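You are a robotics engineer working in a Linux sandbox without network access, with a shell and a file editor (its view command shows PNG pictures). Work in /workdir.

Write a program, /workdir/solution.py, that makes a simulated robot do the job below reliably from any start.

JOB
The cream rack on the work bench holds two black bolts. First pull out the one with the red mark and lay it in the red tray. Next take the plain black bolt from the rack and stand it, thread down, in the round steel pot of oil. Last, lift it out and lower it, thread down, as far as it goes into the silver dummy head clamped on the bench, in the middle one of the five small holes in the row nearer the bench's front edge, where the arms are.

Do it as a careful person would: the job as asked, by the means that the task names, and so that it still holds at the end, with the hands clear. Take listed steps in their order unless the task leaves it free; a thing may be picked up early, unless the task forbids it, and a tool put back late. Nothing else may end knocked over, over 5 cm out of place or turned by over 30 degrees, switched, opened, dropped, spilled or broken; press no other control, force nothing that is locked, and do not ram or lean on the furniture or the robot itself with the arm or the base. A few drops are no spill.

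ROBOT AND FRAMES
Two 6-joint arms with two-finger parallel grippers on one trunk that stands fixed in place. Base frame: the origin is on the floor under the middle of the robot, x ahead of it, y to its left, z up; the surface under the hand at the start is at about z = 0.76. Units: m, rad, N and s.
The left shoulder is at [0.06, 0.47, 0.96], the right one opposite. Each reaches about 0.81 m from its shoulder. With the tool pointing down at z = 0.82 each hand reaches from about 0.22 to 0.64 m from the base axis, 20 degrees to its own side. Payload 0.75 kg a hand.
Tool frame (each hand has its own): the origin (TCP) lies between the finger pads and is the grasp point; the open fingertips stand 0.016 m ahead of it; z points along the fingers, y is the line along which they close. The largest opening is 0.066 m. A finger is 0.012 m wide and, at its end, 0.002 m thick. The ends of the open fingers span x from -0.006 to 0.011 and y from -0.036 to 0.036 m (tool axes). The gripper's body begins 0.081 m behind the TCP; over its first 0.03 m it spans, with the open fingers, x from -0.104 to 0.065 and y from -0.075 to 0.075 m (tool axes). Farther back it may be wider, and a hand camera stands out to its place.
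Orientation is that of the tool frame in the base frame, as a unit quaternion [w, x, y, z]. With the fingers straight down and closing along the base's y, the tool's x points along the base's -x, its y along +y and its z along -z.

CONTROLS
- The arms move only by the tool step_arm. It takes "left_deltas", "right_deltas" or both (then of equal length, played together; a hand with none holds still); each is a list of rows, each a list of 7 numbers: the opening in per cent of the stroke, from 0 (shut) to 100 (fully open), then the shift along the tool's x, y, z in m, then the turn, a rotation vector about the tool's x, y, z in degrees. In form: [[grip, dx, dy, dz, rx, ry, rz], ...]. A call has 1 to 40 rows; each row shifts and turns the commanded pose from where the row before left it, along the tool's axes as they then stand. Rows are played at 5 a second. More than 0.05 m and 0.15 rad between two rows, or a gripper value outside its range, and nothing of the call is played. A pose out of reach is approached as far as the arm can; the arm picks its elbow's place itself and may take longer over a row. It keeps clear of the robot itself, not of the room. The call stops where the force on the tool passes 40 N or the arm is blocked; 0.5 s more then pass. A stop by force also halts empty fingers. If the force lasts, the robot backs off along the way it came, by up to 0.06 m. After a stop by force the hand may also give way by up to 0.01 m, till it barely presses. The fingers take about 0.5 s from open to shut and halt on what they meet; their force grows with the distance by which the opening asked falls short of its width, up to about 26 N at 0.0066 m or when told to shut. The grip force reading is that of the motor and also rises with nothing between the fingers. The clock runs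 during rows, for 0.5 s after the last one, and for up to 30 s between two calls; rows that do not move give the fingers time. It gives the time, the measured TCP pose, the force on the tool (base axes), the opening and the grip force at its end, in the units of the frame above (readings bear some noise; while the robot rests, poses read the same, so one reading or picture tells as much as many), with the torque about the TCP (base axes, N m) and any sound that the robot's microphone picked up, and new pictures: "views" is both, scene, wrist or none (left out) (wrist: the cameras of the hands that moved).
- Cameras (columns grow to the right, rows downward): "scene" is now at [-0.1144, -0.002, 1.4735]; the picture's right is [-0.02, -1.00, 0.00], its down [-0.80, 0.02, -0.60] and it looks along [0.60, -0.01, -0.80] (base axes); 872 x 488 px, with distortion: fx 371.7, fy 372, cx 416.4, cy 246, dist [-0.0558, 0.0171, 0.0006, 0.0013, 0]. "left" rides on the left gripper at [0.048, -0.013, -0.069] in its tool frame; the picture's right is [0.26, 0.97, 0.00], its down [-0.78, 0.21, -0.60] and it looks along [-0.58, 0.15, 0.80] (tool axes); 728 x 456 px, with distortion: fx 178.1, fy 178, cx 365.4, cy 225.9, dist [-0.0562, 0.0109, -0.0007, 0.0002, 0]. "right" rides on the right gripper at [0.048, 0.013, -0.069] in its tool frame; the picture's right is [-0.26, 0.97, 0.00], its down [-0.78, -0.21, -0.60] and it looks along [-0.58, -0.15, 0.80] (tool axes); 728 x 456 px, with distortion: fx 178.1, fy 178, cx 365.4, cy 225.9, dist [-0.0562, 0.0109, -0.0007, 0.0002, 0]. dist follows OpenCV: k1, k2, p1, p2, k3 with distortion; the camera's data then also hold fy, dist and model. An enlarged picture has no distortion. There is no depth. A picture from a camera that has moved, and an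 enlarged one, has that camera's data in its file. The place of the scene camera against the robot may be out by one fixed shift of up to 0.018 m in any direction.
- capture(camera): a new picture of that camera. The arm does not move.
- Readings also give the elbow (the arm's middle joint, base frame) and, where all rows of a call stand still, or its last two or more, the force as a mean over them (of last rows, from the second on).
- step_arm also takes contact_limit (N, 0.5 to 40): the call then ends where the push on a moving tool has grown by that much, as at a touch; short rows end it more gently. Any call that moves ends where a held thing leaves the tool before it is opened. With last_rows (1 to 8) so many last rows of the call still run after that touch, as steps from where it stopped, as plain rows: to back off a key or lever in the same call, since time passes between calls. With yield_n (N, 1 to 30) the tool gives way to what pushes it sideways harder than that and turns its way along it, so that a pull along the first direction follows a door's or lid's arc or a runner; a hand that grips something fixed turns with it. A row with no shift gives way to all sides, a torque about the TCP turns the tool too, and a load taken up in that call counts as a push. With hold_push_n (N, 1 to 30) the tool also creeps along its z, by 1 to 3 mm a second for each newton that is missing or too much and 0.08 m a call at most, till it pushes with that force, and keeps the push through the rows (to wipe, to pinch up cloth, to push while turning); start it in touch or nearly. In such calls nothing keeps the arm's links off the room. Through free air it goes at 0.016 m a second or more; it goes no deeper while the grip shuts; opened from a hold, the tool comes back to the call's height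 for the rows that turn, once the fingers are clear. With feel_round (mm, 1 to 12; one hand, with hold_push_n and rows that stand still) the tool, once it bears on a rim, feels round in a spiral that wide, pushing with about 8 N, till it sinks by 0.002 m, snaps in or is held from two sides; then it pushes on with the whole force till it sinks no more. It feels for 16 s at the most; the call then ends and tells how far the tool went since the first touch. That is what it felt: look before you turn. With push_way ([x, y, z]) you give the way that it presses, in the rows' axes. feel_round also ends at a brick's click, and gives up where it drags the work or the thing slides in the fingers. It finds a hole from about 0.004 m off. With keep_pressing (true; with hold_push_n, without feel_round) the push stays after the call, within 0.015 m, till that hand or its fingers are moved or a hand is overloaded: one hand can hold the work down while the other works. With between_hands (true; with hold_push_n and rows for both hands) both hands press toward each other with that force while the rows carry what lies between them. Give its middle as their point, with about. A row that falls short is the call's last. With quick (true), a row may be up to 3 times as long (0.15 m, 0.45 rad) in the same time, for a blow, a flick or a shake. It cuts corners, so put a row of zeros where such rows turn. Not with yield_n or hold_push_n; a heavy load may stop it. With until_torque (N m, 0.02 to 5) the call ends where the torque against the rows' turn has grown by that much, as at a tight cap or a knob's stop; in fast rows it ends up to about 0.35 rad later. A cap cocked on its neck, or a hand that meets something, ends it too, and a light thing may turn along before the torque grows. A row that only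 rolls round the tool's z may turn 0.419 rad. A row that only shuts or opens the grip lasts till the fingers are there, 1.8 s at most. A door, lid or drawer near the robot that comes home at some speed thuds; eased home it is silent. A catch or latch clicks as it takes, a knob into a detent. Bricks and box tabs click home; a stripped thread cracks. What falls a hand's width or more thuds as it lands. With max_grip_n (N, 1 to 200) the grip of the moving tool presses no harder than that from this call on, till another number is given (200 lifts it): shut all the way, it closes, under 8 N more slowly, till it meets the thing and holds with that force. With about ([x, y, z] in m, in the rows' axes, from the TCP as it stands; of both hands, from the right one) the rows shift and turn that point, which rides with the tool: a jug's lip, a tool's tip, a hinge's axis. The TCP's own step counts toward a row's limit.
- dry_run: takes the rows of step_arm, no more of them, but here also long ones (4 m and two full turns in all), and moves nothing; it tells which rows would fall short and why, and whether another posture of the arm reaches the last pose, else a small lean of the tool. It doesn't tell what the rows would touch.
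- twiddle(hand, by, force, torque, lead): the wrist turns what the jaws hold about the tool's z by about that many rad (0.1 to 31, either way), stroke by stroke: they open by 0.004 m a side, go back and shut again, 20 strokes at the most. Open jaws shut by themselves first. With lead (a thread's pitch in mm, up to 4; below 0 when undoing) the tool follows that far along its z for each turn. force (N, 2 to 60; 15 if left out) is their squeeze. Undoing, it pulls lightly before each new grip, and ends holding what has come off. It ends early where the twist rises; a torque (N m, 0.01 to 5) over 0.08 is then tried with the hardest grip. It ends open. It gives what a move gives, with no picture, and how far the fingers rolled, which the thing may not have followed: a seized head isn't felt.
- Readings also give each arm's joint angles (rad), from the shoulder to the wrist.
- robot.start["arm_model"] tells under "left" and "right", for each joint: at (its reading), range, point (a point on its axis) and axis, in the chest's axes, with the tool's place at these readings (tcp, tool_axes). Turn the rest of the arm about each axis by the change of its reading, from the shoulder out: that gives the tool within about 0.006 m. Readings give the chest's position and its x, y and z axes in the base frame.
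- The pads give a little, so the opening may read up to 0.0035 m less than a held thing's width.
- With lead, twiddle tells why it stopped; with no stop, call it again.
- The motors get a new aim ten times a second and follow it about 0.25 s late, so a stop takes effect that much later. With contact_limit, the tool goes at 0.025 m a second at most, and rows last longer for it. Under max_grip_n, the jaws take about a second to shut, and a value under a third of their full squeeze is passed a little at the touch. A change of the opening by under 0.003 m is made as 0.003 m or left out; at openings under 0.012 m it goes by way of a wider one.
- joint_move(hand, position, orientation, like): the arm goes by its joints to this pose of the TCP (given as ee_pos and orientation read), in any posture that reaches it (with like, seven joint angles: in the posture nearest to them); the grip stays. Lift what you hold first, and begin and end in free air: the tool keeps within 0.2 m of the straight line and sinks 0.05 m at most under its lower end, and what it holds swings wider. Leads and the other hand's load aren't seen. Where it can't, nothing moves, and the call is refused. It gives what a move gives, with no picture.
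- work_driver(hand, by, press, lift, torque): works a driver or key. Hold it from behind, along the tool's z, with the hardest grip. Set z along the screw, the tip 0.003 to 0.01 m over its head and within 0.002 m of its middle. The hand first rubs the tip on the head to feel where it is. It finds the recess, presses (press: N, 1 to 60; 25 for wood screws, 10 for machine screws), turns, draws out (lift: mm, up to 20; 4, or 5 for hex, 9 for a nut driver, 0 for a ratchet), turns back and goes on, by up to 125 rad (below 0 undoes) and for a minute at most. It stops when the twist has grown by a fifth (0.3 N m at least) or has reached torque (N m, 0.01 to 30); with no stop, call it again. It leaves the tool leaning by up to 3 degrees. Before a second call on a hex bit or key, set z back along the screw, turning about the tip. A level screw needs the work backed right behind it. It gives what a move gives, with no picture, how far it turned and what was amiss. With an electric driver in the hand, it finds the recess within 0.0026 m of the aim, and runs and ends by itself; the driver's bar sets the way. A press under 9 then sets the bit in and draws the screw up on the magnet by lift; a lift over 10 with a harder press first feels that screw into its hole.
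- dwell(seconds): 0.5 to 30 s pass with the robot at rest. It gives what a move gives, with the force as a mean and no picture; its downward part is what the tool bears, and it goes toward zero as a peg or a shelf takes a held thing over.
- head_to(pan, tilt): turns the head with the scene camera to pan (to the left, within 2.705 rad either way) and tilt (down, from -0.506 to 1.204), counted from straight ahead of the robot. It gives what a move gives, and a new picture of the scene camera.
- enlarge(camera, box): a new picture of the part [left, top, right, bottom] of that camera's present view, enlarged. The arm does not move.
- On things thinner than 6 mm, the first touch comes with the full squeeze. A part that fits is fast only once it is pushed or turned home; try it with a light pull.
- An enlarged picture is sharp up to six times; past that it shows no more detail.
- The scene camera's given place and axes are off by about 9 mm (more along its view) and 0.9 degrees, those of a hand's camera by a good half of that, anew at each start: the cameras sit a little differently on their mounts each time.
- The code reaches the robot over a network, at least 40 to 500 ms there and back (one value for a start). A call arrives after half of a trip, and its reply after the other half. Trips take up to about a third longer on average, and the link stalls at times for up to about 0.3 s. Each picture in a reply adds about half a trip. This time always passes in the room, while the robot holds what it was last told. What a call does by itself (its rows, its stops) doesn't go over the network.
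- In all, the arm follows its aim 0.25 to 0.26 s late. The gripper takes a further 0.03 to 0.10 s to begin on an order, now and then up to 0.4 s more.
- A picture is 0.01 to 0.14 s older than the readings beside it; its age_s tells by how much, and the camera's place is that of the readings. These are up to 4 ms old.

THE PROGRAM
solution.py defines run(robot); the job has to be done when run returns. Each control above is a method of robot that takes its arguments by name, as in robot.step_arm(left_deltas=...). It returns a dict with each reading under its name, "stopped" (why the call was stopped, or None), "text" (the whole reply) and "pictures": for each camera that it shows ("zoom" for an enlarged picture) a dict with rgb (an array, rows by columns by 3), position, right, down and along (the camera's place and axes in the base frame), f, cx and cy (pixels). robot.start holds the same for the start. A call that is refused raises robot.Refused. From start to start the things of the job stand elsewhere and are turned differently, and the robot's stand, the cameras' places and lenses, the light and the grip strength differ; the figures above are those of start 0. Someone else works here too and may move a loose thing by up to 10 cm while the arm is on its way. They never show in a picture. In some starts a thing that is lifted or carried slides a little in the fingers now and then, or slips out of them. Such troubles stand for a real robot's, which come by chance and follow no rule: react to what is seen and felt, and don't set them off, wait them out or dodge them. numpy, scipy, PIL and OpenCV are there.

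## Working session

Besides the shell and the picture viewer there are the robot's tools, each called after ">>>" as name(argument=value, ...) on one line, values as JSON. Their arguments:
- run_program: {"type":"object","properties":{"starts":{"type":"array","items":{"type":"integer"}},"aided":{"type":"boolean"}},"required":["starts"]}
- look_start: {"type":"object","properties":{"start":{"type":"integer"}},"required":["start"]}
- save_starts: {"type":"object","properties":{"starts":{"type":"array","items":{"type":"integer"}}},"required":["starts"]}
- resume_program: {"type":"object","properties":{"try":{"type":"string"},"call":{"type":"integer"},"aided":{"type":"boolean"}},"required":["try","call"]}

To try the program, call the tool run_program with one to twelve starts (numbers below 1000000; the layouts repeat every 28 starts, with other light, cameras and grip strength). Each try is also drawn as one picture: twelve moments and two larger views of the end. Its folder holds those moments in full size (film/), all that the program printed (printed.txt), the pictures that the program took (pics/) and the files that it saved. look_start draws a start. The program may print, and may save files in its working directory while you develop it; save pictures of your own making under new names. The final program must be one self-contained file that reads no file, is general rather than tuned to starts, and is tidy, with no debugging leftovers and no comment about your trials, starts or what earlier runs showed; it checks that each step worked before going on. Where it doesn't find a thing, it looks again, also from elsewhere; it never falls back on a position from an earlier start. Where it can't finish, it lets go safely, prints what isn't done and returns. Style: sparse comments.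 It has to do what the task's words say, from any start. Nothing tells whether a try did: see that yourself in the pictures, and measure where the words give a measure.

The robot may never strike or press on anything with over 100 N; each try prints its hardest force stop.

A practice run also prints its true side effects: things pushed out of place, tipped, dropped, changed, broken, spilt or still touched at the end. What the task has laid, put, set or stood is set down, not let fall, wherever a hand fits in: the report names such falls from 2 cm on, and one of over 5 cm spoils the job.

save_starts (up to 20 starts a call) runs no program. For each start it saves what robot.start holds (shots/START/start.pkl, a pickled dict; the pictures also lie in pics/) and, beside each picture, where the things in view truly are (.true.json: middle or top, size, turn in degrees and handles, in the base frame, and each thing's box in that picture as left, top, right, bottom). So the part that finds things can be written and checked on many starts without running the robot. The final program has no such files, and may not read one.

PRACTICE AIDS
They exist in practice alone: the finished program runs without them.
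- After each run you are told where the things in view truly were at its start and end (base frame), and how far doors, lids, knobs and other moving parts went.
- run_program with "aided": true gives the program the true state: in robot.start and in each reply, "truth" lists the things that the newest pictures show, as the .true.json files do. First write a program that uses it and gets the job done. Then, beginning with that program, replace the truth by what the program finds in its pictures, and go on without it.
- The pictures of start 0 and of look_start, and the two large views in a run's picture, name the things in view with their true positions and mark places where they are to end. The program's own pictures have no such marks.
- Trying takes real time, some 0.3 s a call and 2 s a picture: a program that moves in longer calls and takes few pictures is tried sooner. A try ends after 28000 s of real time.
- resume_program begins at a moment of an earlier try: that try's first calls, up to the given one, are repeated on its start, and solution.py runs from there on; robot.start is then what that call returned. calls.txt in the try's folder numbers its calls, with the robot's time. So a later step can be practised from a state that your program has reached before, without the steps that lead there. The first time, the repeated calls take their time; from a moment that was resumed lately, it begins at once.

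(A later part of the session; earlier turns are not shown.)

```bash
cd /workdir && cat src/c_arm.py src/d_cell.py
```

```text
# ---------------------------------------------------------------- arms

class Arm:
    """One arm. Each joint is aimed past its goal by as much as it sticks and sags."""

    SAG = np.array([0, -0.21, -0.1, -0.5, -0.55, 0]) * DEG
    FRICTION = np.array([0.17, 0.45, 0.3, 0.32, 0.27, 0.3]) * DEG
    LOAD_FRICTION = np.array([0, 0.1, 0.06, 0, 0, 0]) * DEG

    def __init__(self, cell, hand):
        self.cell, self.hand = cell, hand
        self.read()
        self.aim = self.q.copy()
        self.opening = STROKE
        self.bias = np.zeros((2, 6))
        self.held = None

    def read(self):
        reply, hand = self.cell.reply, self.hand
        q = np.delete(reply[hand + '_joint angles'], 2) * SIGN[hand]
        w, x, y, z = reply[hand + '_orientation']
        T = frame(reply[hand + '_ee_pos'], Rotation.from_quat([x, y, z, w]).as_matrix())
        weight = np.r_[[5.0] * 3, [0.5] * 3]
        J = slopes(lambda v: weight * gap(T, forward(hand, v)), q)
        self.q = q - np.linalg.solve(J.T @ J + np.eye(6), J.T @ (weight * gap(T, forward(hand, q))))
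        self.width = reply[hand + '_width']

    @property
    def tool(self):
        return self.cell.cal.links(self.hand, self.q)[2]

    @property
    def slipped(self):
        return self.held is not None and self.width < 0.005

    def check_load(self):
        if self.slipped:
            bolt = self.held
            bolt.let_go()
            bolt.lost = True
            raise Trouble(f'the {bolt.name} bolt slipped out of the {self.hand} hand')

    def boxes(self):
        return arm_boxes(self.hand, self.cell.cal.links(self.hand, self.q), self.width)

    def points(self):
        return arm_points(self.hand, self.cell.cal.links(self.hand, self.q), self.width)

    def lag(self, q, way):
        load = gravity_load(self.hand, q)
        return (self.SAG * load + way * (self.FRICTION + self.LOAD_FRICTION * np.abs(load))
                + self.bias[0] * (1 - way) / 2 + self.bias[1] * (1 + way) / 2)

    def learn_lag(self, way):
        miss = np.clip(0.7 * (self.aim - self.q - self.lag(self.q, way)), -0.5 * DEG, 0.5 * DEG)
        self.bias = np.clip(self.bias + miss * np.array([way < -0.9, way > 0.9]), -1.5 * DEG, 1.5 * DEG)

    def play(self, aims, rest=1):
        """Play one row for each aim. Gives the reason for a stop, or None."""
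        grip = float(np.clip(100 * self.opening / STROKE, 0, 100))
        poses = [forward(self.hand, q) for q in [self.aim, *aims]]
        rows = []
        for A, B in zip(poses, poses[1:]):
            step = gap(A, B)
            parts = int(max(np.linalg.norm(step[:3]) / 0.04, np.linalg.norm(step[3:]) / 0.12)) + 1
            for k in range(parts):
                step = gap(between(A, B, k / parts), between(A, B, (k + 1) / parts))
                rows.append([grip, *step[:3].tolist(), *(step[3:] / DEG).tolist()])
        rows += [[grip, 0, 0, 0, 0, 0, 0]] * rest
        for first in range(0, len(rows), 40):
            stop = self.cell.call('step_arm', views='none', **{self.hand + '_deltas': rows[first:first + 40]})
            if stop or self.slipped:
                self.aim = self.q + self.lag(self.q, np.zeros(6))
                self.anchor(self.q)
                self.check_load()
                return stop
        if len(aims):
            self.aim = aims[-1]
        return None

    def anchor(self, q):
        """Command a near posture outright, which rows cannot do: their errors add up."""
        aim = q + self.lag(q, np.tanh((q - self.q) / (0.5 * DEG)))
        T = forward(self.hand, aim)
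        x, y, z, w = Rotation.from_matrix(T[:3, :3]).as_quat().tolist()
        try:
            stop = self.cell.call('joint_move', hand=self.hand, position=T[:3, 3].tolist(), orientation=[w, x, y, z],
                                  like=np.insert(aim * SIGN[self.hand], 2, 0).tolist())
        except self.cell.robot.Refused:
            return
        self.aim = self.q + self.lag(self.q, np.zeros(6)) if stop else aim

    def follow(self, stops):
        """Go from posture to posture, easing off and on at each."""
        aims, start = [], self.q
        for stop in stops:
            way = np.tanh((stop - start) / (0.5 * DEG))
            count = int(np.abs((stop - start) * [1.6, 1.6, 1.3, 0.7, 1, 0.7]).max() / (4.5 * DEG)) + 2
            part = np.arange(1, count + 1) / count
            aims += [q + self.lag(q, way) for q in start + np.outer(part - np.sin(2 * np.pi * part) / 10, stop - start)]
            start = stop
        return self.play(aims)

    def glide(self, T, step=0.012, free=True):
        """Move the tool along a straight line to T."""
        start = self.tool
        way_to_go = gap(start, T)
        count = int(max(np.linalg.norm(way_to_go[:3]), 0.3 * np.linalg.norm(way_to_go[3:])) / step) + 1
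        q, aims = self.q, []
        for k in range(1, count + 1):
            previous, q = q, self.cell.cal.joints_for(self.hand, between(start, T, k / count), q)
            way = np.tanh((q - previous) * count / (0.1 * DEG))
            aims.append(q + self.lag(q, way))
        stop = self.play(aims)
        if free and not stop:
            self.learn_lag(way)
        return stop

    def ease(self, T, onward):
        """Come to T with each joint already going the way that leads on to the onward pose."""
        goal = self.cell.cal.joints_for(self.hand, T, self.q)
        ahead = self.cell.cal.joints_for(self.hand, onward, goal) - goal
        way = np.where(ahead < 0, -1.0, 1.0)
        run_up = way * np.maximum(np.abs(ahead), 0.7 * DEG)
        aims = [goal - run_up + self.lag(goal, -way)] * 3
        aims += [goal - part * run_up + self.lag(goal, way) for part in (1, 0.75, 0.5, 0.25, 0)]
        stop = self.play(aims)
        if not stop:
            self.learn_lag(way)
        return stop

    def grip(self, opening):
        self.opening = opening
        return self.play([], rest=3)


# ---------------------------------------------------------------- the cell

class Cell:
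    """The robot with what it knows of the bench."""

    # Where the hands go to be calibrated: place from the head, swerve, pitch and roll in degrees.
    SHOWS = ((-0.22, 0.08, 0.16, 0, 85, 0), (-0.25, 0.1, 0.14, 20, 75, 55), (-0.1, 0.0, 0.15, -15, 50, -40),
             (-0.22, -0.02, 0.13, 25, 30, 10), (-0.3, -0.19, 0.13, 35, 55, 0), (-0.26, 0.06, 0.18, -10, 80, -55),
             (-0.25, 0.17, 0.11, -10, 35, 0), (-0.18, 0.05, 0.15, 0, 60, 30), (-0.3, 0.12, 0.15, 10, 70, 0))

    def __init__(self, robot):
        self.robot = robot
        self.reply = robot.start
        self.cal = Calibration()
        self.arms = {hand: Arm(self, hand) for hand in HANDS}
        self.lens = {name: View(name, picture) for name, picture in robot.start['pictures'].items()}
        self.mount = {hand: inverse(forward(hand, arm.q)) @ self.lens[hand].reading for hand, arm in self.arms.items()}
        self.tray = self.pot = self.bare_bench = None
        self.bolts = {}

    def call(self, control, **arguments):
        self.reply = getattr(self.robot, control)(**arguments)
        for arm in self.arms.values():
            arm.read()
        return self.reply['stopped'] or ('out of reach' if 'out of reach' in self.reply['text'] else None)

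    def joints(self, camera):
        return self.arms[camera].q if camera in self.arms else None

    def placed(self, view):
        view.pose = self.cal.camera(view.camera, view.reading, self.joints(view.camera))
        return view

    def turn_head(self, pan, tilt):
        self.call('head_to', pan=pan, tilt=tilt)
        self.lens['scene'] = View('scene', self.reply['pictures']['scene'])
        return self.placed(self.lens['scene'])

    def aimed(self, camera):
        """The camera's lens at its present pose."""
        if camera in self.arms:
            self.lens[camera].reading = forward(camera, self.arms[camera].q) @ self.mount[camera]
        return self.placed(self.lens[camera])

    def look(self, camera, points=None, margin=0.02):
        """A new picture, enlarged round the points if they fill only a part of it."""
        picture = None
        if points is not None:
            lens = self.aimed(camera)
            points = np.reshape(points, (-1, 3))
            size = np.array(lens.grey.shape[::-1])
            pixels, pad = lens.project(points), margin * lens.scale(points)[:, None]
            low, high = np.clip((pixels - pad).min(0), 0, size), np.clip((pixels + pad).max(0), 0, size)
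            half = size / 2 * max(((high - low) / size).max(), 1 / 6)
            if half[0] < 0.4 * size[0]:
                middle = np.clip((low + high) / 2, half, size - half)
                corners = np.r_[middle - half, middle + half].round().astype(int).tolist()
                picture = self.robot.enlarge(camera=camera, box=corners)['pictures']['zoom']
        view = self.placed(View(camera, picture or self.robot.capture(camera=camera)['pictures'][camera]))
        view.arms = [part for arm in self.arms.values() for part in arm.boxes()]
        return view

    def learn(self, view):
        return self.cal.learn(view, self.joints(view.camera))

    # Obstacles

    def fixtures(self):
        head, rack = self.cal.place('head'), self.cal.place('rack')
        room = np.eye(4)
        return [box(room, (-1, -2, 0), (2, 2, BENCH)),
                box(room, (-0.5, -0.7, 0), (0.185, 0.7, 0.835)),
                *(box(frame(SHOULDER[hand]), (-0.085, -0.085, -0.2), (0.085, 0.085, 0.03)) for hand in HANDS),
                box(head, (-0.1, -0.245, -0.2), (0.12, 0.225, 0)),
                box(head, (-0.125, -0.25, -0.2), (-0.1, 0.25, -0.06)),
                box(head, (-0.125, -0.19, -0.2), (-0.085, -0.12, 0.014)),
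                box(head, (-0.125, 0.15, -0.2), (-0.085, 0.25, 0.014)),
                box(head, (-0.19, 0.235, -0.2), (0.2, 0.8, -0.095)),
                box(head, (-0.15, 0.255, -0.2), (0.2, 0.8, 0.185)),
                box(rack, (-0.125, -0.044, -0.1), (0.125, 0.044, 0)),
                box(rack, (-0.125, -0.21, -0.1), (0.16, -0.075, 0.014)),
                box(rack, (-0.105, -0.21, -0.1), (0.16, -0.092, 0.026)),
                box(rack, (0.02, -0.21, -0.1), (0.16, -0.075, 0.07))]

    def furniture(self, pad=0.006):
        """Boxes round the fixtures, the tray and the pot, whose walls are padded."""
        boxes = self.fixtures()
        if self.tray is not None:
            x, y = TRAY_HALF
            for spin, (a, b) in zip(AZIMUTHS[::9], ((x, y), (y, x)) * 2):
                wall = (a - pad / 2 - 0.001, -b - 1.5 * pad, -0.06), (a + 1.5 * pad + 0.001, b + 1.5 * pad, 0)
                boxes.append(box(self.tray @ spin, *wall))
            boxes.append(box(self.tray, (-x, -y, -0.1), (x, y, TRAY_FLOOR - TRAY_RIM)))
        if self.pot is not None:
            wall = (POT_RADIUS - 0.001 - 2 * pad, -0.011, -0.1), (POT_RADIUS + 0.001, 0.011, 0)
            boxes += [box(self.pot @ spin, *wall) for spin in AZIMUTHS[::3]]
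        return boxes

    def obstacles(self, hand=None, spare=None):
        """Boxes round all that this hand has to keep clear of; with no hand, the arms are left out."""
        boxes = self.furniture()
        for bolt in self.bolts.values():
            if bolt is not spare and not (bolt.holder and hand in (None, bolt.holder.hand)):
                boxes += bolt.boxes()
        return boxes + (self.arms[OTHER[hand]].boxes() if hand else [])

    def room(self, hand, q):
        return clearance(arm_points(hand, links(hand, q), STROKE), self.obstacles(hand))

    def travel(self, arm, goal):
        """Bring the arm to that posture, round what is in the way."""
        boxes = self.obstacles(arm.hand)
        for _ in range(3):
            stops = next(filter(None, (route(arm, goal, boxes, margin) for margin in (0.025, 0.015, 0.007))), None)
            if stops is None:
                raise Trouble(f'the {arm.hand} arm has no free way')
            stop = arm.follow(stops)
            if not stop and np.abs(arm.q - goal).max() < 5 * DEG:
                return arm.anchor(goal)
            if abs(arm.q[4]) < 8 * DEG:  # rows can stick where the wrist is straight
                arm.anchor(np.r_[arm.q[:4], 10 * DEG * np.sign(goal[4]), arm.q[5]])
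            elif stop:
                break
            else:
                arm.anchor(arm.q)
        raise Trouble(f'the {arm.hand} arm was stopped on its way')

    def go(self, arm, T, near):
        self.travel(arm, self.cal.joints_for(arm.hand, T, near))

    def park(self, arm):
        if np.abs(arm.q - parking(arm.hand)).max() > 0.05:
            self.travel(arm, parking(arm.hand))

    def calibrate(self, arm):
        """Show the hand's camera the holes from several sides."""
        side = np.sign(SHOULDER[arm.hand][1])
        head = self.cal.place('head')
        learnt = 0
        for x, y, z, swerve, pitch, roll in self.SHOWS:
            p = apply(head, (x, y if side > 0 else -y - 0.15, z))
            T = pointing(p, bearing(arm.hand, p) + side * swerve * DEG, pitch * DEG, side * roll * DEG)
            q = min(postures(arm.hand, T), key=strain, default=None)
            if q is not None and self.room(arm.hand, q) > 0.035:
                self.travel(arm, q)
                self.call('dwell', seconds=0.5)
                learnt += self.learn(self.look(arm.hand))
            if learnt == 7:
                break
        if learnt < 3:
            raise Trouble(f"the {arm.hand} hand's camera does not find the holes")

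    def survey(self):
        """Find the head and the rack with the scene camera."""
        for pan in (0.0, -0.25, 0.25):
            self.turn_head(pan, 0.85)
            views = [self.look('scene', [(0.42, y, 0.83), (0.8, y, 0.87)], 0.03) for y in (-0.25, 0.12)]
            found = {name: find_pattern(views, name, top) for name, top in (('head', HEAD_TOP), ('rack', RACK_TOP))}
            if all(found.values()):
                break
        else:
            raise Trouble('the dummy head or the rack is not in sight')
        for name, top in (('head', HEAD_TOP), ('rack', RACK_TOP)):
            x, y, yaw = found[name]
            self.cal.x[self.cal.PART[name]] = x, y, top, yaw
        if not self.learn(self.look('scene', self.cal.holes()[:, :3], 0.03)):
            raise Trouble('the holes of the head and the rack cannot be measured')
```

```bash
cd /workdir && cat tmp/t_p1.py; cat runs/061_start6110/printed.txt; sed -n 1,400p runs/061_start6110/calls.txt | cut -c1-150 | sed -n 95,175p
```

```text
import sys,json,glob; sys.path.insert(0,'/workdir/dev')
import numpy as np, core
from core import *
from wrap import mm,deg
from PIL import Image
run='061_start6110'
def load(n):
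    f=glob.glob(f'/workdir/runs/{run}/pics/{n:03d}_*.png')[0]
    d=json.load(open(f[:-4]+'.json')); d['rgb']=np.asarray(Image.open(f).convert('RGB')); return d
mount=frame([0.048,0.013,-0.069],np.column_stack([[-0.26,0.97,0],[-0.78,-0.21,-0.6],[-0.58,-0.15,0.8]]))
U,_,V=np.linalg.svd(mount[:3,:3]); mount[:3,:3]=U@V
# pixel picks (in the 560x340 tiles): head top, tip
picks={166:((258,128),(335,315)),172:((251,128),(309,316)),184:((215,135),(392,268)),196:((212,133),(388,288))}
for s,h in ((166,167),(172,173),(184,185),(196,197)):
    S,H=View('scene',load(s)),View('right',load(h))
    tool=H.pose@inverse(mount)
    out=[]
    for p in picks[s]:
        r=S.rays([np.array(p)*np.array(S.grey.shape[::-1])/[560,340]])[0]
        t=(tool[:3,3]-S.eye)@tool[:3,1]/(r@tool[:3,1]); out.append(S.eye+t*r)
    head,tip=out; ax=unit(head-tip)
    print(s,'TCP',mm(tool[:3,3]),'pitch',deg(np.arcsin(-tool[2,2])),'az',deg(np.arctan2(tool[1,2],tool[0,2])),'head',mm(head),'tip',mm(tip),'len',mm(np.linalg.norm(head-tip)),'lean',deg(np.arccos(ax[2])),'slant',deg(np.arcsin(-ax@tool[:3,2])),'h',mm((tool[:3,3]-tip)@ax))
Trouble: the plain bolt does not show in the right hand
Trouble: the plain bolt slipped out of the left hand
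Trouble: the plain bolt slipped out of the left hand
Done
95 200.5 s enlarge
96 204.4 s step_arm
97 206.2 s step_arm
98 207.9 s step_arm
99 209.6 s step_arm
100 211.6 s step_arm
101 217.4 s step_arm
102 218.5 s joint_move
103 225.8 s step_arm
104 226.8 s joint_move
105 227.2 s enlarge
106 233.8 s dwell
107 234.1 s enlarge
108 234.9 s capture
109 238.8 s step_arm
110 240.9 s step_arm
111 242.3 s step_arm
112 244.3 s step_arm
113 246.2 s step_arm
114 246.5 s enlarge
115 252.9 s dwell
116 253.3 s enlarge
117 254.0 s enlarge
118 266.3 s step_arm
119 270.2 s step_arm
120 271.2 s joint_move
121 272.6 s step_arm
122 277.8 s step_arm
123 278.9 s joint_move
124 280.2 s dwell
125 280.5 s enlarge
126 281.2 s enlarge
127 285.1 s step_arm
128 287.0 s step_arm
129 288.6 s step_arm
130 291.9 s step_arm
131 295.1 s step_arm
132 296.1 s joint_move
133 296.5 s enlarge
134 298.4 s dwell
135 298.7 s enlarge
136 299.4 s capture
137 302.5 s step_arm
138 303.6 s joint_move
139 303.9 s enlarge
140 305.8 s dwell
141 306.1 s enlarge
142 306.8 s capture
143 310.8 s step_arm
144 313.8 s step_arm
145 316.9 s step_arm
146 319.9 s step_arm
147 322.9 s step_arm
148 326.0 s step_arm
149 329.0 s step_arm
150 330.3 s dwell
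151 330.7 s enlarge
152 331.4 s capture
153 336.0 s step_arm
154 336.3 s enlarge
155 342.2 s enlarge
156 344.1 s dwell
157 344.5 s enlarge
158 347.5 s step_arm
159 348.6 s joint_move
160 348.9 s enlarge
161 350.8 s dwell
162 351.2 s enlarge
163 352.0 s capture
164 360.0 s step_arm
165 361.1 s joint_move
166 361.5 s enlarge
167 362.7 s enlarge
168 372.5 s step_arm
169 373.6 s joint_move
170 375.1 s head_to
171 375.6 s enlarge
172 385.4 s step_arm
173 386.5 s joint_move
174 387.8 s dwell
175 388.2 s enlarge
```

```bash
cd /workdir && cat src/b_see.py
```

```text
# ---------------------------------------------------------------- finding things

def fit_patch(view, colour, level, outline, guesses, least_area):
    """Fit an outline to each patch of a colour on the bench. Gives the parameters of the best fit, or None.

    The outline gives, for parameters and rays, how far outside the thing each ray passes.
    """
    scale = view.scale(view.on_level([view.centre], level))[0]
    step = max(1, int(0.0015 * scale))
    bridge = int(0.02 * scale / step)
    rows, columns = np.mgrid[:colour.shape[0]:step, :colour.shape[1]:step]
    pixels = np.stack([columns, rows], -1)
    rays = view.rays(pixels).reshape(*rows.shape, 3)
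    points = view.on_level(pixels, level).reshape(rays.shape)
    seen = view.sees(points) & (np.abs(points - BENCH_MIDDLE) < BENCH_HALF).all(-1)
    coloured = cv2.morphologyEx(colour[::step, ::step].astype(np.uint8), cv2.MORPH_OPEN, np.ones((3, 3))) * seen
    count, labels = cv2.connectedComponents(cv2.dilate(coloured, np.ones((bridge, bridge), np.uint8)))
    labels *= coloured
    best, found = 0.7, None
    for label in range(1, count):
        inside = points[labels == label]
        area = len(inside) * (step / view.scale(inside[0])) ** 2
        if area < least_area:
            continue
        patch = cv2.fillConvexPoly(np.zeros(rows.shape), cv2.convexHull(pixels[labels == label] // step), 1)
        middle = inside.mean(0)
        near = seen & (np.linalg.norm(points - middle, axis=-1) < np.linalg.norm(inside - middle, axis=1).max() + 0.05)
        for guess in guesses(middle):
            for softness in (0.006, 0.0015):
                guess = least_squares(lambda v: expit(-outline(v, rays[near]) / softness) - patch[near], guess,
                                      x_scale='jac', max_nfev=20).x
            drawn, shown = outline(guess, rays[near]) < 0, patch[near] > 0
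            overlap = (drawn & shown).sum() / (drawn | shown).sum()
            if overlap > best and shown.sum() > 0.4 * (outline(guess, rays.reshape(-1, 3)) < 0).sum():
                best, found = overlap, guess
    return found


def crossing(view, rays, z):
    return view.eye[:2] + rays[:, :2] * (z - view.eye[2]) / np.minimum(rays[:, 2:], -0.02)


def find_tray(view):
    """The frame in the middle of the red tray's rim."""
    def outline(v, rays):
        spin = turn(v[2] * UP)[:2, :2]
        levels = [np.abs((crossing(view, rays, z) - v[:2]) @ spin) - TRAY_HALF + TRAY_DRAFT * (TRAY_RIM - z)
                  for z in np.linspace(BENCH, TRAY_RIM, 6)]
        return np.max(levels, axis=2).min(0)

    red, green, blue = view.tones.transpose(2, 0, 1)
    found = fit_patch(view, red - np.maximum(green, blue) > 0.35, BENCH + 0.02, outline,
                      lambda p: [(*p[:2], yaw * DEG) for yaw in (0, 60, 120)], 0.006)
    return None if found is None else frame((*found[:2], TRAY_RIM), turn(found[2] * UP))


def find_pot(view):
    """The frame in the middle of the pot's rim, from the part of the oil that shows inside it."""
    def outline(v, rays):
        return np.max([np.linalg.norm(crossing(view, rays, z) - v, axis=1) - radius
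                       for z, radius in ((OIL_LEVEL, OIL_RADIUS), (POT_RIM, POT_RADIUS))], axis=0)

    red, green, blue = view.tones.transpose(2, 0, 1)
    oil = (np.minimum(red, green) - blue > 0.2) & (green > -1) | (view.rgb[..., :2].min(2) > 245)
    found = fit_patch(view, oil, OIL_LEVEL + 0.01, outline,
                      lambda p: [crossing(view, unit([p - view.eye]), (OIL_LEVEL + POT_RIM) / 2)[0]], 0.0004)
    return None if found is None else frame((*found, POT_RIM))


# Places along a bolt at which its outline is tested, and its radius there.
STATIONS = np.r_[np.linspace(0.005, 0.122, 19), 0.131, 0.137]
GIRTH = np.interp(STATIONS, [0.038, 0.04, 0.108, 0.114, 0.128, 0.131, 0.134], [48, 44, 44, 48, 48, 93, 80]) / 1e4


def bolt_evidence(view, tips, axes, slack, by_length=False):
    """For each supposed bolt, how well the picture shows its outline, and how much of that is in sight.

    By length, a foreshortened bolt counts for less, as is fair where the axes differ widely.
    """
    middles = tips[:, None] + STATIONS[:, None] * axes[:, None]
    pixels = view.project(middles)
    slack = max(slack, 1.2 / np.median(view.scale(middles[:100, 10])))
    spokes = view.project(middles + 0.001 * unit(np.cross(axes, tips - view.eye))[:, None]) - pixels
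    inner, outer = (1000 * r[:, None] * spokes for r in (np.maximum(GIRTH - 1.3 * slack, 0), GIRTH + slack))
    sides = [view.step(pixels + s * inner, pixels + s * outer, STATIONS) for s in (-1, 1)]
    seen = view.sees(middles, pixels)
    steel = np.where(STATIONS > SHANK_LENGTH, 1, pick(view.steel, pixels))
    blank = expit((pick(view.tones, pixels)[..., 0] + 0.5) / 0.1) * np.exp(-(np.maximum(*sides) / 0.15) ** 2)
    edges = 0.4 * np.maximum(*sides) + 0.6 * np.minimum(*sides)
    evidence = ((steel * edges - 0.7 * np.maximum(blank, 0.5 - steel)) * seen).sum(1)
    sight = seen.sum(1)
    for end, way, radius in ((0, -1, 0.0037), (BOLT_LENGTH, 1, 0.0078)):
        point = tips + end * axes
        cosine = np.abs((unit(point - view.eye) * axes).sum(1, keepdims=True))
        stretch = way * axes / np.sqrt(np.maximum(1 - cosine ** 2, 0.04))
        inside, outside = (view.project(point + (radius * cosine + k * slack) * stretch)[:, None] for k in (-1.5, 1.5))
        seen = 2 * view.sees(point)
        evidence, sight = evidence + seen * view.step(inside, outside, np.array([end]))[:, 0], sight + seen
    sine = np.linalg.norm(np.cross(axes, unit(middles[:, 10] - view.eye)), axis=1)
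    weight = np.minimum(2 * sine, 1) * (1.4 * sine if by_length else np.minimum(2 * sine, 1))
    return weight * evidence, weight * sight


def fit_bolt(views, supposed, guesses, by_length=False):
    """Breed the guesses, in m, till they fit the pictures. Gives the best tip and axis, and the evidence for them.

    Supposed turns guesses into tips, axes and how unlikely they are.
    """
    random, first = np.random.default_rng(0), guesses
    for slack in np.maximum(np.geomspace(0.003, 0.0003, 30), 0.0007):
        tips, axes, odds = supposed(guesses)
        evidence, sight = np.sum([np.hstack([bolt_evidence(view, tips[k:k + 20000], axes[k:k + 20000], slack, by_length)
                                             for k in range(0, len(tips), 20000)]) for view in views], axis=0)
        best = np.argsort(odds + 0.15 * sight - evidence)[:100]
        a, b, c = guesses[best][random.integers(100, size=(3, 1500))]
        stride, jitter = random.uniform(0, 1, (2, 1500, 1)) ** 2
        young = a + stride * (b - c) + 2 * jitter * random.normal(0, slack, a.shape)
        young = np.where(random.uniform(size=a.shape) < 0.06, random.choice(first, len(a)), young)
        guesses = np.vstack([guesses[best], young])
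    best = best[:30]
    return tips[best].mean(0), unit(axes[best].mean(0)), evidence[best].mean(), sight[best].mean()


def measure_bolt(views, prior, spread):
    """The frame of a bolt that is near the prior one, or None, and the merit of the fit.

    The spread is that of the shift of its middle, in its own axes, and of its two leans.
    """
    lever = BOLT_LENGTH / 2
    spread = np.array(spread) * [1, 1, 1, lever, lever]

    def supposed(d):
        axes = unit(np.c_[d[:, 3:], np.full(len(d), lever)])
        odds = np.log1p((d / spread) ** 2 / 3).sum(1)
        return apply(prior, d[:, :3] + lever * (UP - axes)), axes @ prior[:3, :3].T, odds

    tip, axis, evidence, sight = fit_bolt(views, supposed, spread * np.random.default_rng(0).standard_t(4, (40000, 5)))
    measure_bolt.last = evidence, sight
    y = unit(prior[:3, 1] - axis * (prior[:3, 1] @ axis))
    pose = frame(tip, np.column_stack([np.cross(y, axis), y, axis]))
    return pose if evidence > max(3.5, 0.3 * sight) else None, evidence - 0.15 * sight


def fit_fallen(views, supposed, guesses):
    tip, axis, evidence, sight = fit_bolt(views, supposed, guesses, by_length=True)
    fit_fallen.last = evidence, sight
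    if evidence < max(3.5 * len(views), 0.3 * sight):
        return None
    return along(tip, axis)


def fit_leaning(views, pot):
    """The frame of a bolt that leans on the pot's rim, thread down, or None."""
    def supposed(guesses):
        tips, rim = guesses[:, :3], (POT_RADIUS - 0.001) * unit(guesses[:, 3:])
        axes = unit(np.c_[rim, np.zeros(len(rim))] - tips)
        axes = unit(np.c_[rim, np.zeros(len(rim))] + 0.0044 * unit(UP - axes * axes[:, 2:]) - tips)
        room = np.c_[POT_RADIUS - 0.005 - np.hypot(*tips.T[:2]), tips[:, 2] + POT_RIM - POT_FLOOR - 0.002] / 0.002
        return apply(pot, tips), axes, room.min(1) ** 2 + 0.3 * np.log1p(room ** 2).sum(1)

    random, count = np.random.default_rng(0), 60000
    tips = (POT_RADIUS - 0.005) * flat(random.uniform(0, 2 * np.pi, count))
    tips *= np.minimum(random.uniform(0, 4, (count, 1)), 1)
    tips[:, 2] = POT_FLOOR - POT_RIM + 0.002 + np.maximum(random.uniform(-0.08, 0.04, count), 0)
    return fit_fallen(views, supposed, np.c_[tips, POT_RADIUS * flat(random.uniform(0, 2 * np.pi, count))[:, :2]])


def floor_under(points, boxes):
    floor = np.full(len(points), BENCH)
    for T, half in boxes:
        top = T[2, 3] + half[2]
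        over = (np.abs((points - T[:3, 3]) @ T[:3, :2]) < half[:2]).all(1) & (points[:, 2] > top - 0.01)
        floor = np.where(over, np.maximum(floor, top), floor)
    return floor


def settled(pose, eye, boxes):
    """The frame of a bolt that nearly lies flat, moved along the rays from the eye till it does."""
    ends = apply(pose, BOLT_ENDS)
    levels = floor_under(ends.mean(0, keepdims=True), boxes) + (0.0047, 0.0095)
    if np.abs(ends[:, 2] - levels).max() > 0.011:
        return pose
    tip, head = eye + (ends - eye) * ((levels - eye[2]) / (ends[:, 2] - eye[2]))[:, None]
    return along((tip + head - BOLT_LENGTH * unit(head - tip)) / 2, unit(head - tip))


def fit_resting(views, guesses, boxes):
    """The frame of a bolt that rests on the boxes, or None. Each guess holds its two ends."""
    def supposed(ends):
        tips, heads = ends[:, :3], ends[:, 3:]
        axes = unit(heads - tips)
        lower = np.where(axes[:, 2:] > 0, tips, heads)
        odds = np.log1p(((lower[:, 2] - floor_under(lower, boxes) - 0.005) / 0.005) ** 2)
        odds += np.clip(4 * axes[:, 2], 0, 0.5) + np.clip(-4 * axes[:, 2], 0, 1.2)
        odds += ((np.linalg.norm(heads - tips, axis=1) - BOLT_LENGTH) / 0.01) ** 2
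        odds += 10 * (np.abs(lower - BENCH_MIDDLE) > BENCH_HALF).any(1)
        return (tips + heads - BOLT_LENGTH * axes) / 2, axes, odds

    return fit_fallen(views, supposed, guesses)


def spot_bolt(view, boxes):
    """The frame of the most bolt-like dark bar in the view, or None. Its distance is a guess."""
    random, count = np.random.default_rng(0), 200000
    width = int(0.02 * view.scale(view.on_level([view.centre], BENCH))[0])
    darkness = cv2.morphologyEx(view.tones[..., 0], cv2.MORPH_BLACKHAT, np.ones((width, width)))
    rows, columns = np.nonzero(darkness * view.steel > 0.25)
    rays = view.rays(np.c_[columns, rows])
    ground = view.eye + rays * (ray_lengths(view.eye, rays, boxes)[:, None] - 0.005)
    shown = np.flatnonzero(view.sees(ground) & (np.abs(ground - BENCH_MIDDLE) < BENCH_HALF).all(1))
    if len(shown) < 0.3 * width ** 2:
        return None
    chosen = random.choice(shown, count)
    rise = random.uniform(0, np.pi / 2, (count, 1)) * (random.uniform(size=(count, 1)) < 0.6)
    ways = np.cos(rise) * flat(random.uniform(0, 2 * np.pi, count)) + np.sin(rise) * UP
    part = random.uniform(0, BOLT_LENGTH, (count, 1)) * ways
    height = np.where(random.uniform(size=count) < 0.6, BENCH + 0.005, ground[chosen, 2]) + part[:, 2]
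    lower = view.eye + rays[chosen] * ((height - view.eye[2]) / rays[chosen, 2])[:, None] - part
    upper = lower + BOLT_LENGTH * ways
    guesses = np.where(random.uniform(size=(count, 1)) < 0.6, np.c_[lower, upper], np.c_[upper, lower])
    return fit_resting([view], guesses, boxes)


def triangulate_bolt(views, eye, ends, boxes):
    """The frame of a bolt whose ends, either way round, lie about on the rays from the eye through these."""
    random = np.random.default_rng(0)
    rays = unit(ends - eye)
    guesses = eye + rays * (BENCH + 0.2 * random.uniform(size=(300000, 2, 1)) ** 3 - eye[2]) / rays[:, 2:]
    guesses += random.normal(0, 0.002, guesses.shape)
    guesses += random.normal(0, 0.01, (len(guesses), 2, 1)) * unit(ends[1] - ends[0])
    guesses = guesses[np.abs(np.linalg.norm(guesses[:, 1] - guesses[:, 0], axis=1) - BOLT_LENGTH) < 0.005][:30000]
    return fit_resting(views, np.vstack([guesses, guesses[:, ::-1]]).reshape(-1, 6), boxes)


def band_redness(view, pose):
    """How red the side of the bolt's head is."""
    ring = 0.0075 * flat(np.linspace(0, 2 * np.pi, 48))
    band = apply(pose, ring[:, None] + np.linspace(0.133, 0.139, 4)[:, None] * UP)
    facing = (band - apply(pose, 0.136 * UP)) @ unit(view.eye - pose[:3, 3]) > 0
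    red, green, blue = pick(view.tones, view.project(band))[facing].T
    return np.percentile(red - np.maximum(green, blue), 70)
```

```bash
cd /workdir && cat src/b_cal.py | sed -n 1,332p; ls runs/061_start6110/pics | head -220 | tr '\n' ' '
```

```text
# ---------------------------------------------------------------- pictures

class View:
    """A picture with its camera's pose: x to the right, y down, z along the view."""

    def __init__(self, camera, picture):
        self.camera = camera
        self.rgb = np.asarray(picture['rgb'])
        self.grey = self.rgb.mean(2).astype(np.float32)
        self.f = np.array([picture['f'], picture.get('fy', picture['f'])], float)
        self.centre = np.array([picture['cx'], picture['cy']], float)
        self.dist = np.array(picture.get('dist', np.zeros(5)), float)
        U, _, V = np.linalg.svd(np.column_stack([picture['right'], picture['down'], picture['along']]))
        self.reading = frame(picture['position'], U @ V)
        self.pose = self.reading
        self.arms = []
        self.screen([], [])

    @property
    def eye(self):
        return self.pose[:3, 3]

    def project(self, points, pose=None):
        pose = self.pose if pose is None else pose
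        d = (np.asarray(points) - pose[:3, 3]) @ pose[:3, :3]
        depth = np.maximum(d[..., 2], 0.3 * np.hypot(d[..., 0], d[..., 1]) + 1e-6)
        x, y = d[..., 0] / depth, d[..., 1] / depth
        k1, k2, p1, p2, k3 = self.dist
        r2 = x * x + y * y
        k = 1 + r2 * (k1 + r2 * (k2 + r2 * k3))
        return np.stack([x * k + 2 * p1 * x * y + p2 * (r2 + 2 * x * x),
                         y * k + 2 * p2 * x * y + p1 * (r2 + 2 * y * y)], -1) * self.f + self.centre

    def rays(self, pixels):
        K = np.array([[self.f[0], 0, self.centre[0]], [0, self.f[1], self.centre[1]], [0, 0, 1]])
        xy = cv2.undistortPointsIter(np.array(pixels, float).reshape(-1, 1, 2), K, self.dist, None, None,
                                     (cv2.TERM_CRITERIA_COUNT, 30, 0)).reshape(-1, 2)
        return unit(np.c_[xy, np.ones(len(xy))]) @ self.pose[:3, :3].T

    def on_level(self, pixels, z):
        rays = self.rays(pixels)
        return self.eye + rays * (z - self.eye[2]) / np.minimum(rays[:, 2:], -0.02)

    def scale(self, points):
        """Pixels per metre at the points."""
        return self.f[0] / np.maximum((np.asarray(points) - self.eye) @ self.pose[:3, 2], 0.02)

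    def shows(self, points, border=0):
        uv = self.project(points)
        return ((uv >= border) & (uv <= np.array(self.grey.shape[::-1]) - 1 - border)).all(-1)

    def tones(self):
        """Logarithm of the colours, with the picture's usual grey as zero."""
        tones = np.log(blurred(self.rgb.astype(np.float32), 0.7) + 15)
        pale = (self.grey > np.percentile(self.grey, 40)) & (np.ptp(tones, axis=2) < 0.35)
        return tones - np.median(tones[pale] if pale.any() else tones[0], axis=0)

    def steel(self):
        """How well each pixel's colour suits a bolt, from 0 to 1: grey, or amber with oil."""
        return expit((0.25 - np.abs(self.tones @ np.float32([-0.75, 1, -0.25]))) / 0.04)

    def keep_changes(self, earlier):
        """Rule out bolts where an earlier view from the same place looks the same."""
        pixels = np.moveaxis(np.mgrid[:self.grey.shape[0], :self.grey.shape[1]][::-1], 0, -1)
        before = pick(earlier.tones, earlier.project(self.on_level(pixels, BENCH)).reshape(pixels.shape))
        change = blurred(self.tones, 0.7 * self.f[0] / earlier.f[0]) - before
        change = np.abs(change - np.median(change, axis=(0, 1))).max(2)
        self.steel = self.steel * expit((change - 0.2) / 0.04)
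        return self

    def screen(self, solid, dark):
        """Note what hides things: solid boxes what lies behind them, dark ones and the arms all along the ray."""
        rows, columns = np.mgrid[2:self.grey.shape[0] + 2:4, 2:self.grey.shape[1] + 2:4]
        rays = self.rays(np.stack([columns, rows], -1))
        free = np.where(ray_lengths(self.eye, rays, dark + self.arms) < 9, 0, ray_lengths(self.eye, rays, solid))
        self.free = np.pad(free.reshape(rows.shape), 1)
        return self

    def sees(self, points, pixels=None):
        pixels = self.project(points) if pixels is None else pixels
        cell = np.clip(pixels // 4 + 1, 0, np.array(self.free.shape[::-1]) - 1).astype(int)
        return np.linalg.norm(points - self.eye, axis=-1) < self.free[cell[..., 1], cell[..., 0]]

    def step(self, inside, outside, stations):
        """How much these pairs of pixels look like a bolt's edge, from 0 to 1: dark steel, or thread amber with oil."""
        red, green, blue = np.moveaxis(pick(self.tones, outside) - pick(self.tones, inside), -1, 0)
        glint = np.where(stations > SHANK_LENGTH, -0.5, -0.2) * green
        step = np.maximum(np.maximum(red, green), blue)
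        step = np.maximum(step, np.where(stations < THREAD_LENGTH, blue - red, glint))
        return np.maximum(step, 0) / (np.abs(step) + 0.4)


def ray_lengths(eye, rays, boxes):
    lengths = np.full(len(rays), 9.0)
    for T, half in boxes:
        start, way = (eye - T[:3, 3]) @ T[:3, :3], rays @ T[:3, :3] + 1e-9
        near, far = ((s * half * np.sign(way) - start) / way for s in (-1, 1))
        near = near.max(1)
        lengths = np.where((near > 0.025) & (near < far.min(1)), np.minimum(lengths, near), lengths)
    return lengths


def sample(image, pixels):
    return map_coordinates(image, [pixels[..., 1], pixels[..., 0]], order=1, cval=np.nan)


def pick(image, pixels):
    return cv2.remap(image, pixels.astype(np.float32), None, cv2.INTER_LINEAR, borderMode=cv2.BORDER_REPLICATE)


def blurred(image, sigma):
    return cv2.GaussianBlur(image, (0, 0), max(sigma, 0.5))


def brightening_edges(grey, pixels, normals, reach):
    """Along each normal, the offset of the sharpest step from dark to bright, and its height."""
    offsets = np.arange(-reach - 1.5, reach + 1.51, 0.5)
    profile = np.nan_to_num(sample(grey, pixels[:, None] + offsets[:, None] * normals[:, None]), nan=-1e4)
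    rise = profile[:, 4:] - profile[:, :-4]
    offsets = offsets[2:-2]
    peak = rise.argmax(1)
    height = rise.max(1)
    weight = np.clip(rise - 0.6 * height[:, None], 1e-9, None) * (np.abs(offsets - offsets[peak, None]) < 2.1)
    sound = (profile.min(1) >= 0) & (peak > 0) & (peak < len(offsets) - 1)
    return weight @ offsets / weight.sum(1), np.where(sound, height, 0)


def dark_spots(view):
    """Dark ellipses on a bright ground, as column, row and long diameter."""
    grey = blurred(view.grey, 0.6)
    ring = np.linspace(0, 2 * np.pi, 16, endpoint=False)
    spots = []
    for level in (45, 65, 90, 120, 150):
        for outline in cv2.findContours((grey < level).astype(np.uint8), cv2.RETR_LIST, cv2.CHAIN_APPROX_NONE)[0]:
            area = -cv2.contourArea(outline, True)
            if len(outline) < 5 or area <= 0:
                continue
            middle, (short, long), angle = cv2.fitEllipse(outline)
            if not 2 < long < 400 or short < 0.15 * long:
                continue
            if abs(area / (np.pi * short * long / 4) - 1) > (0.1 if area > 40 else 0.35):
                continue
            around = np.c_[(0.6 * short + 2.5) * np.cos(ring), (0.6 * long + 2.5) * np.sin(ring)]
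            outside = sample(grey, middle + around @ turn(angle * DEG * UP)[:2, :2].T)
            inside = sample(grey, np.array([middle]))[0]
            if np.percentile(outside, 20) > max(1.5 * inside, 70):
                spots.append((abs(level - (inside + np.median(outside)) / 2), *middle, long + 1, short + 1))
    kept = []
    for _, u, v, long, short in sorted(spots):
        if all(np.hypot(u - k[0], v - k[1]) > 0.4 * short + 1.5 for k in kept):
            kept.append((u, v, long))
    return np.array(kept).reshape(-1, 3)


def find_pattern(views, name, height):
    """Middle and turn of the head's or the rack's hole pattern, wherever it lies on the bench."""
    holes = HOLES[name]
    seen, radii = [], []
    for view in views:
        spots = dark_spots(view)
        if len(spots):
            points = view.on_level(spots[:, :2], height)
            seen.append(points[:, 0] + 1j * points[:, 1])
            radii.append(spots[:, 2] / view.scale(points) / 2)
    if not seen:
        return None
    seen, radii = np.concatenate(seen), np.concatenate(radii)
    model = holes[:, 0] + 1j * holes[:, 1]
    alike = np.abs(np.log(radii / holes[:, 3:])) < 0.4
    best, found = 0.55 * len(holes), None
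    for a, b in itertools.combinations(range(len(holes)), 2):
        for i, j in itertools.product(np.flatnonzero(alike[a]), np.flatnonzero(alike[b])):
            spin = (seen[j] - seen[i]) / (model[b] - model[a])
            if abs(abs(spin) - 1) > 0.07:
                continue
            middle = seen[i] - spin * model[a]
            misses = np.where(alike, np.abs((middle + spin * model)[:, None] - seen), 1).min(1)
            score = np.exp(-(misses / 0.006) ** 2).sum()
            if score > best:
                best, found = score, (middle.real, middle.imag, np.angle(spin ** 2) / 2)
    return found


def match_spots(view, holes, doubt):
    """Pairs of hole and dark spot, for a camera whose direction is in doubt by that angle."""
    spots = dark_spots(view)
    if len(spots) < 3:
        return [], []
    seen, wanted = view.rays(spots[:, :2]), unit(holes[:, :3] - view.eye)
    ratio = spots[:, 2] / (2 * holes[:, 3] * view.scale(holes[:, :3]))[:, None]
    possible = (wanted @ seen.T > np.cos(doubt)) & (ratio > 0.55) & (ratio < 2.2)
    weight = np.where(holes[:, 3] > 0.01, 2, 1)
    best, pairs = 4.5, ([], [])
    for (a, i), (b, j) in itertools.combinations(zip(*np.nonzero(possible)), 2):
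        apart = np.linalg.norm(wanted[a] - wanted[b])
        if apart < 0.1 or abs(np.linalg.norm(seen[i] - seen[j]) - apart) > 0.1 * apart:
            continue
        spin = Rotation.align_vectors(wanted[[a, b]], seen[[i, j]])[0]
        misses = np.where(possible, np.linalg.norm(wanted[:, None] - spin.apply(seen), axis=2), 1)
        score = weight @ np.exp(-(misses.min(1) / 0.015) ** 2)
        if score > best and spin.magnitude() < doubt:
            hit = np.flatnonzero(misses.min(1) < 0.02)
            best, pairs = score, (hit, spots[misses.argmin(1)[hit], :2])
    return pairs


# ---------------------------------------------------------------- calibration

class Calibration:
    """A Kalman filter over the places of the head and the rack and the flaws of arms and cameras."""

    # Shift and tilt of the base, joint offsets, sag under load, link lengths, camera mount.
    ARM_SPREAD = np.r_[[0.003] * 3, [0.25 * DEG] * 2, np.array([0.7, 0.7, 1, 2, 2, 2]) * DEG,
                       np.array([0.05, 0.2, 0.3]) * DEG, [0.001] * 3, [0.004] * 3, [0.5 * DEG] * 3]
    PART = {'head': slice(0, 4), 'rack': slice(4, 8), 'scene': slice(8, 17),
            'right': slice(17, 40), 'left': slice(40, 63)}
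    JITTER = np.r_[[0.0003] * 3, [0.05 * DEG] * 3]

    def __init__(self):
        spread = np.r_[0.03, 0.03, 0.0003, 3 * DEG, 0.03, 0.03, 0.0003, 3 * DEG,
                       [0.007] * 3, [0.8 * DEG] * 3, [0.01] * 3, self.ARM_SPREAD, self.ARM_SPREAD]
        self.x = np.zeros(len(spread))
        self.cov = np.diag(spread ** 2)

    def place(self, name, x=None):
        four = (self.x if x is None else x)[self.PART[name]]
        return frame(four[:3], turn(four[3] * UP))

    def holes(self, x=None):
        return np.vstack([np.c_[apply(self.place(name, x), holes[:, :3]), holes[:, 3]]
                          for name, holes in HOLES.items()])

    def joint_errors(self, hand, q, flaws):
        errors = flaws[5:11].copy()
        errors[[1, 2, 4]] += flaws[11:14] * gravity_load(hand, q)[[1, 2, 4]]
        return errors

    def links(self, hand, q, x=None):
        """True frames of the arm whose joints read q."""
        flaws = (self.x if x is None else x)[self.PART[hand]]
        base = frame(SHOULDER[hand] + flaws[:3], turn([*flaws[3:5], 0])) @ frame(-SHOULDER[hand])
        return [base @ T for T in links(hand, q + self.joint_errors(hand, q, flaws), flaws[14:17])]

    def joints_for(self, hand, T, near):
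        """Joint readings at which the tool truly is at T."""
        aim, q = T, near
        for _ in range(3):
            errors = self.joint_errors(hand, q, self.x[self.PART[hand]])
            q = posture_near(hand, aim, q + errors, 0)
            if q is None:
                raise Trouble('a pose is out of reach')
            q = q - errors
            aim = T @ inverse(self.links(hand, q)[2]) @ aim
        return q

    def camera(self, camera, reading, q, x=None):
        flaws = (self.x if x is None else x)[self.PART[camera]]
        if camera == 'scene':
            return shifted(reading @ nudge(flaws[:6]), flaws[6:])
        return self.links(camera, q, x)[2] @ inverse(forward(camera, q)) @ reading @ nudge(flaws[17:])

    def learn(self, view, q):
        """Fit the view's pose to the holes that it shows. Tells whether it showed enough of them."""
        before = self.camera(view.camera, view.reading, q)
        mean = np.r_[self.x[:8], np.zeros(6)]
        G = slopes(lambda x: np.r_[x[:8], gap(before, self.camera(view.camera, view.reading, q, x))], self.x)
        cov = G @ self.cov @ G.T + np.diag(np.r_[np.zeros(8), self.JITTER ** 2])
        root = np.linalg.cholesky(cov)

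        def fit(misses, start):
            def residuals(w):
                z = mean + root @ w
                e = misses(self.holes(z), before @ nudge(z[8:]))
                return np.r_[np.sign(e) * np.sqrt(2 * np.log1p(e * e / 2)), w]
            result = least_squares(residuals, start, x_scale='jac', max_nfev=30)
            view.pose = before @ nudge((mean + root @ result.x)[8:])
            return result

        view.pose = before
        holes = self.holes()
        shown = np.flatnonzero(view.shows(holes[:, :3]))
        if len(shown) < 3:
            return False
        spread = slopes(lambda z: unit(apply(inverse(before @ nudge(z[8:])), self.holes(z)[shown, :3])).ravel(), mean)
        doubt = 3 * np.linalg.norm((spread @ root).reshape(len(shown), -1), axis=1).max()
        w = np.zeros(14)
        if doubt * view.f[0] > 4:
            hit, pixels = match_spots(view, holes[shown], min(doubt + 0.02, 0.2))
            if len(hit) < 3:
                return False
            for noise in (0.03 * view.f[0], 0.006 * view.f[0]):
                w = fit(lambda h, T: (view.project(h[shown[hit], :3], T) - pixels).ravel() / noise, w).x
        for reach in (2.5, 1.5):
            owner, spoke, pixels, normals, noise = hole_edges(view, self.holes(mean + root @ w), reach)
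            if len(owner) < 30 or len(set(owner)) < 3:
                view.pose = before
                return False

            def rim_misses(holes, T):
                off = ((view.project(holes[owner, :3] + spoke, T) - pixels) * normals).sum(1)
                return (off - np.clip(off, -1.5, 1.5).mean()) / noise  # blur shifts all rims alike

            result = fit(rim_misses, w)
            w = result.x
        if np.median(np.abs(result.fun[:-14])) > 0.7 or np.abs(w).max() > 7:
            view.pose = before
            return False
        gain = self.cov @ G.T @ np.linalg.inv(root).T
        self.x = self.x + gain @ w
        self.cov = self.cov - gain @ (np.eye(14) - np.linalg.inv(result.jac.T @ result.jac)) @ gain.T
        return True


def hole_edges(view, holes, reach):
    """Measured points on the holes' rims, each with its hole and its offset from that hole's middle."""
    holes_shown = np.flatnonzero(view.shows(holes[:, :3], -40))
    counts = np.where(holes[holes_shown, 3] > 0.01, 32, 12)
    owner = np.repeat(holes_shown, counts)
    angle = np.concatenate([np.linspace(0, 2 * np.pi, n, endpoint=False) for n in counts])
    spoke = holes[owner, 3:] * flat(angle)
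    pixels = view.project(holes[owner, :3] + spoke)
    tangents = view.project(holes[owner, :3] + holes[owner, 3:] * flat(angle + 0.01)) - pixels
    normals = unit(np.c_[-tangents[:, 1], tangents[:, 0]] + 1e-12)
    scale = view.scale(holes[owner, :3])
    offset, height = brightening_edges(view.grey, pixels, normals, reach * max(1, 0.0006 * np.median(scale)))
    good = (height > 25) & view.sees(holes[owner, :3] + spoke + 0.004 * UP)
    pixels = pixels + offset[:, None] * normals
    return owner[good], spoke[good], pixels[good], normals[good], np.hypot(0.4, 0.00025 * scale[good])


000_left.json 000_left.png 000_right.json 000_right.png 000_scene.json 000_scene.png 009_scene.json 009_scene.png 010_zoom.json 010_zoom.png 011_zoom.json 011_zoom.png 012_zoom.json 012_zoom.png 017_right.json 017_right.png 022_right.json 022_right.png 027_right.json 027_right.png 032_right.json 032_right.png 037_right.json 037_right.png 042_right.json 042_right.png 047_right.json 047_right.png 055_left.json 055_left.png 060_left.json 060_left.png 065_left.json 065_left.png 070_left.json 070_left.png 075_left.json 075_left.png 080_left.json 080_left.png 085_left.json 085_left.png 089_scene.json 089_scene.png 090_zoom.json 090_zoom.png 091_zoom.json 091_zoom.png 092_zoom.json 092_zoom.png 100_zoom.json 100_zoom.png 101_zoom.json 101_zoom.png 111_zoom.json 111_zoom.png 112_right.json 112_right.png 118_zoom.json 118_zoom.png 119_zoom.json 119_zoom.png 131_zoom.json 131_zoom.png 133_zoom.json 133_zoom.png 134_left.json 134_left.png 141_zoom.json 141_zoom.png 144_zoom.json 144_zoom.png 145_zoom.json 145_zoom.png 154_zoom.json 154_zoom.png 156_zoom.json 156_zoom.png 164_zoom.json 164_zoom.png 166_zoom.json 166_zoom.png 167_right.json 167_right.png 170_zoom.json 170_zoom.png 172_zoom.json 172_zoom.png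 173_right.json 173_right.png 184_zoom.json 184_zoom.png 185_right.json 185_right.png 187_zoom.json 187_zoom.png 188_zoom.json 188_zoom.png 190_zoom.json 190_zoom.png 194_zoom.json 194_zoom.png 196_zoom.json 196_zoom.png 197_right.json 197_right.png 200_zoom.json 200_zoom.png 201_zoom.json 201_zoom.png 205_scene.json 205_scene.png 206_zoom.json 206_zoom.png 210_zoom.json 210_zoom.png 211_zoom.json 211_zoom.png 214_zoom.json 214_zoom.png 217_zoom.json 217_zoom.png 218_zoom.json 218_zoom.png 222_zoom.json 222_zoom.png 223_zoom.json 223_zoom.png 230_zoom.json 230_zoom.png 232_zoom.json 232_zoom.png 233_zoom.json 233_zoom.png 241_zoom.json 241_zoom.png 242_zoom.json 242_zoom.png 250_zoom.json 250_zoom.png 251_zoom.json 251_zoom.png 257_zoom.json 257_zoom.png 258_zoom.json 258_zoom.png 260_zoom.json 260_zoom.png 261_scene.json 261_scene.png 262_zoom.json 262_zoom.png 263_zoom.json 263_zoom.png 268_zoom.json 268_zoom.png 274_zoom.json 274_zoom.png 278_zoom.json 278_zoom.png 279_zoom.json 279_zoom.png 292_zoom.json 292_zoom.png 293_zoom.json 293_zoom.png 295_zoom.json 295_zoom.png 296_scene.json 296_scene.png 297_zoom.json 297_zoom.png 298_zoom.json 298_zoom.png 303_zoom.json 303_zoom.png 308_zoom.json 308_zoom.png 313_zoom.json 313_zoom.png 314_zoom.json 314_zoom.png 329_zoom.json 329_zoom.png 333_zoom.json 333_zoom.png 334_zoom.json 334_zoom.png 343_zoom.json 343_zoom.png 344_zoom.json 344_zoom.png 348_zoom.json 348_zoom.png 349_zoom.json 349_zoom.png 362_zoom.json 362_zoom.png 363_zoom.json 363_zoom.png 364_zoom.json 364_zoom.png 366_zoom.json 366_zoom.png 368_zoom.json 368_zoom.png 369_zoom.json 369_zoom.png 370_zoom.json 370_zoom.png 372_zoom.json 372_zoom.png 374_zoom.json 374_zoom.png 
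```

>>> save_starts(starts=[6110])

```text
shots/6110: start.pkl, pics/000_scene.true.json, pics/000_right.true.json, pics/000_left.true.json
```

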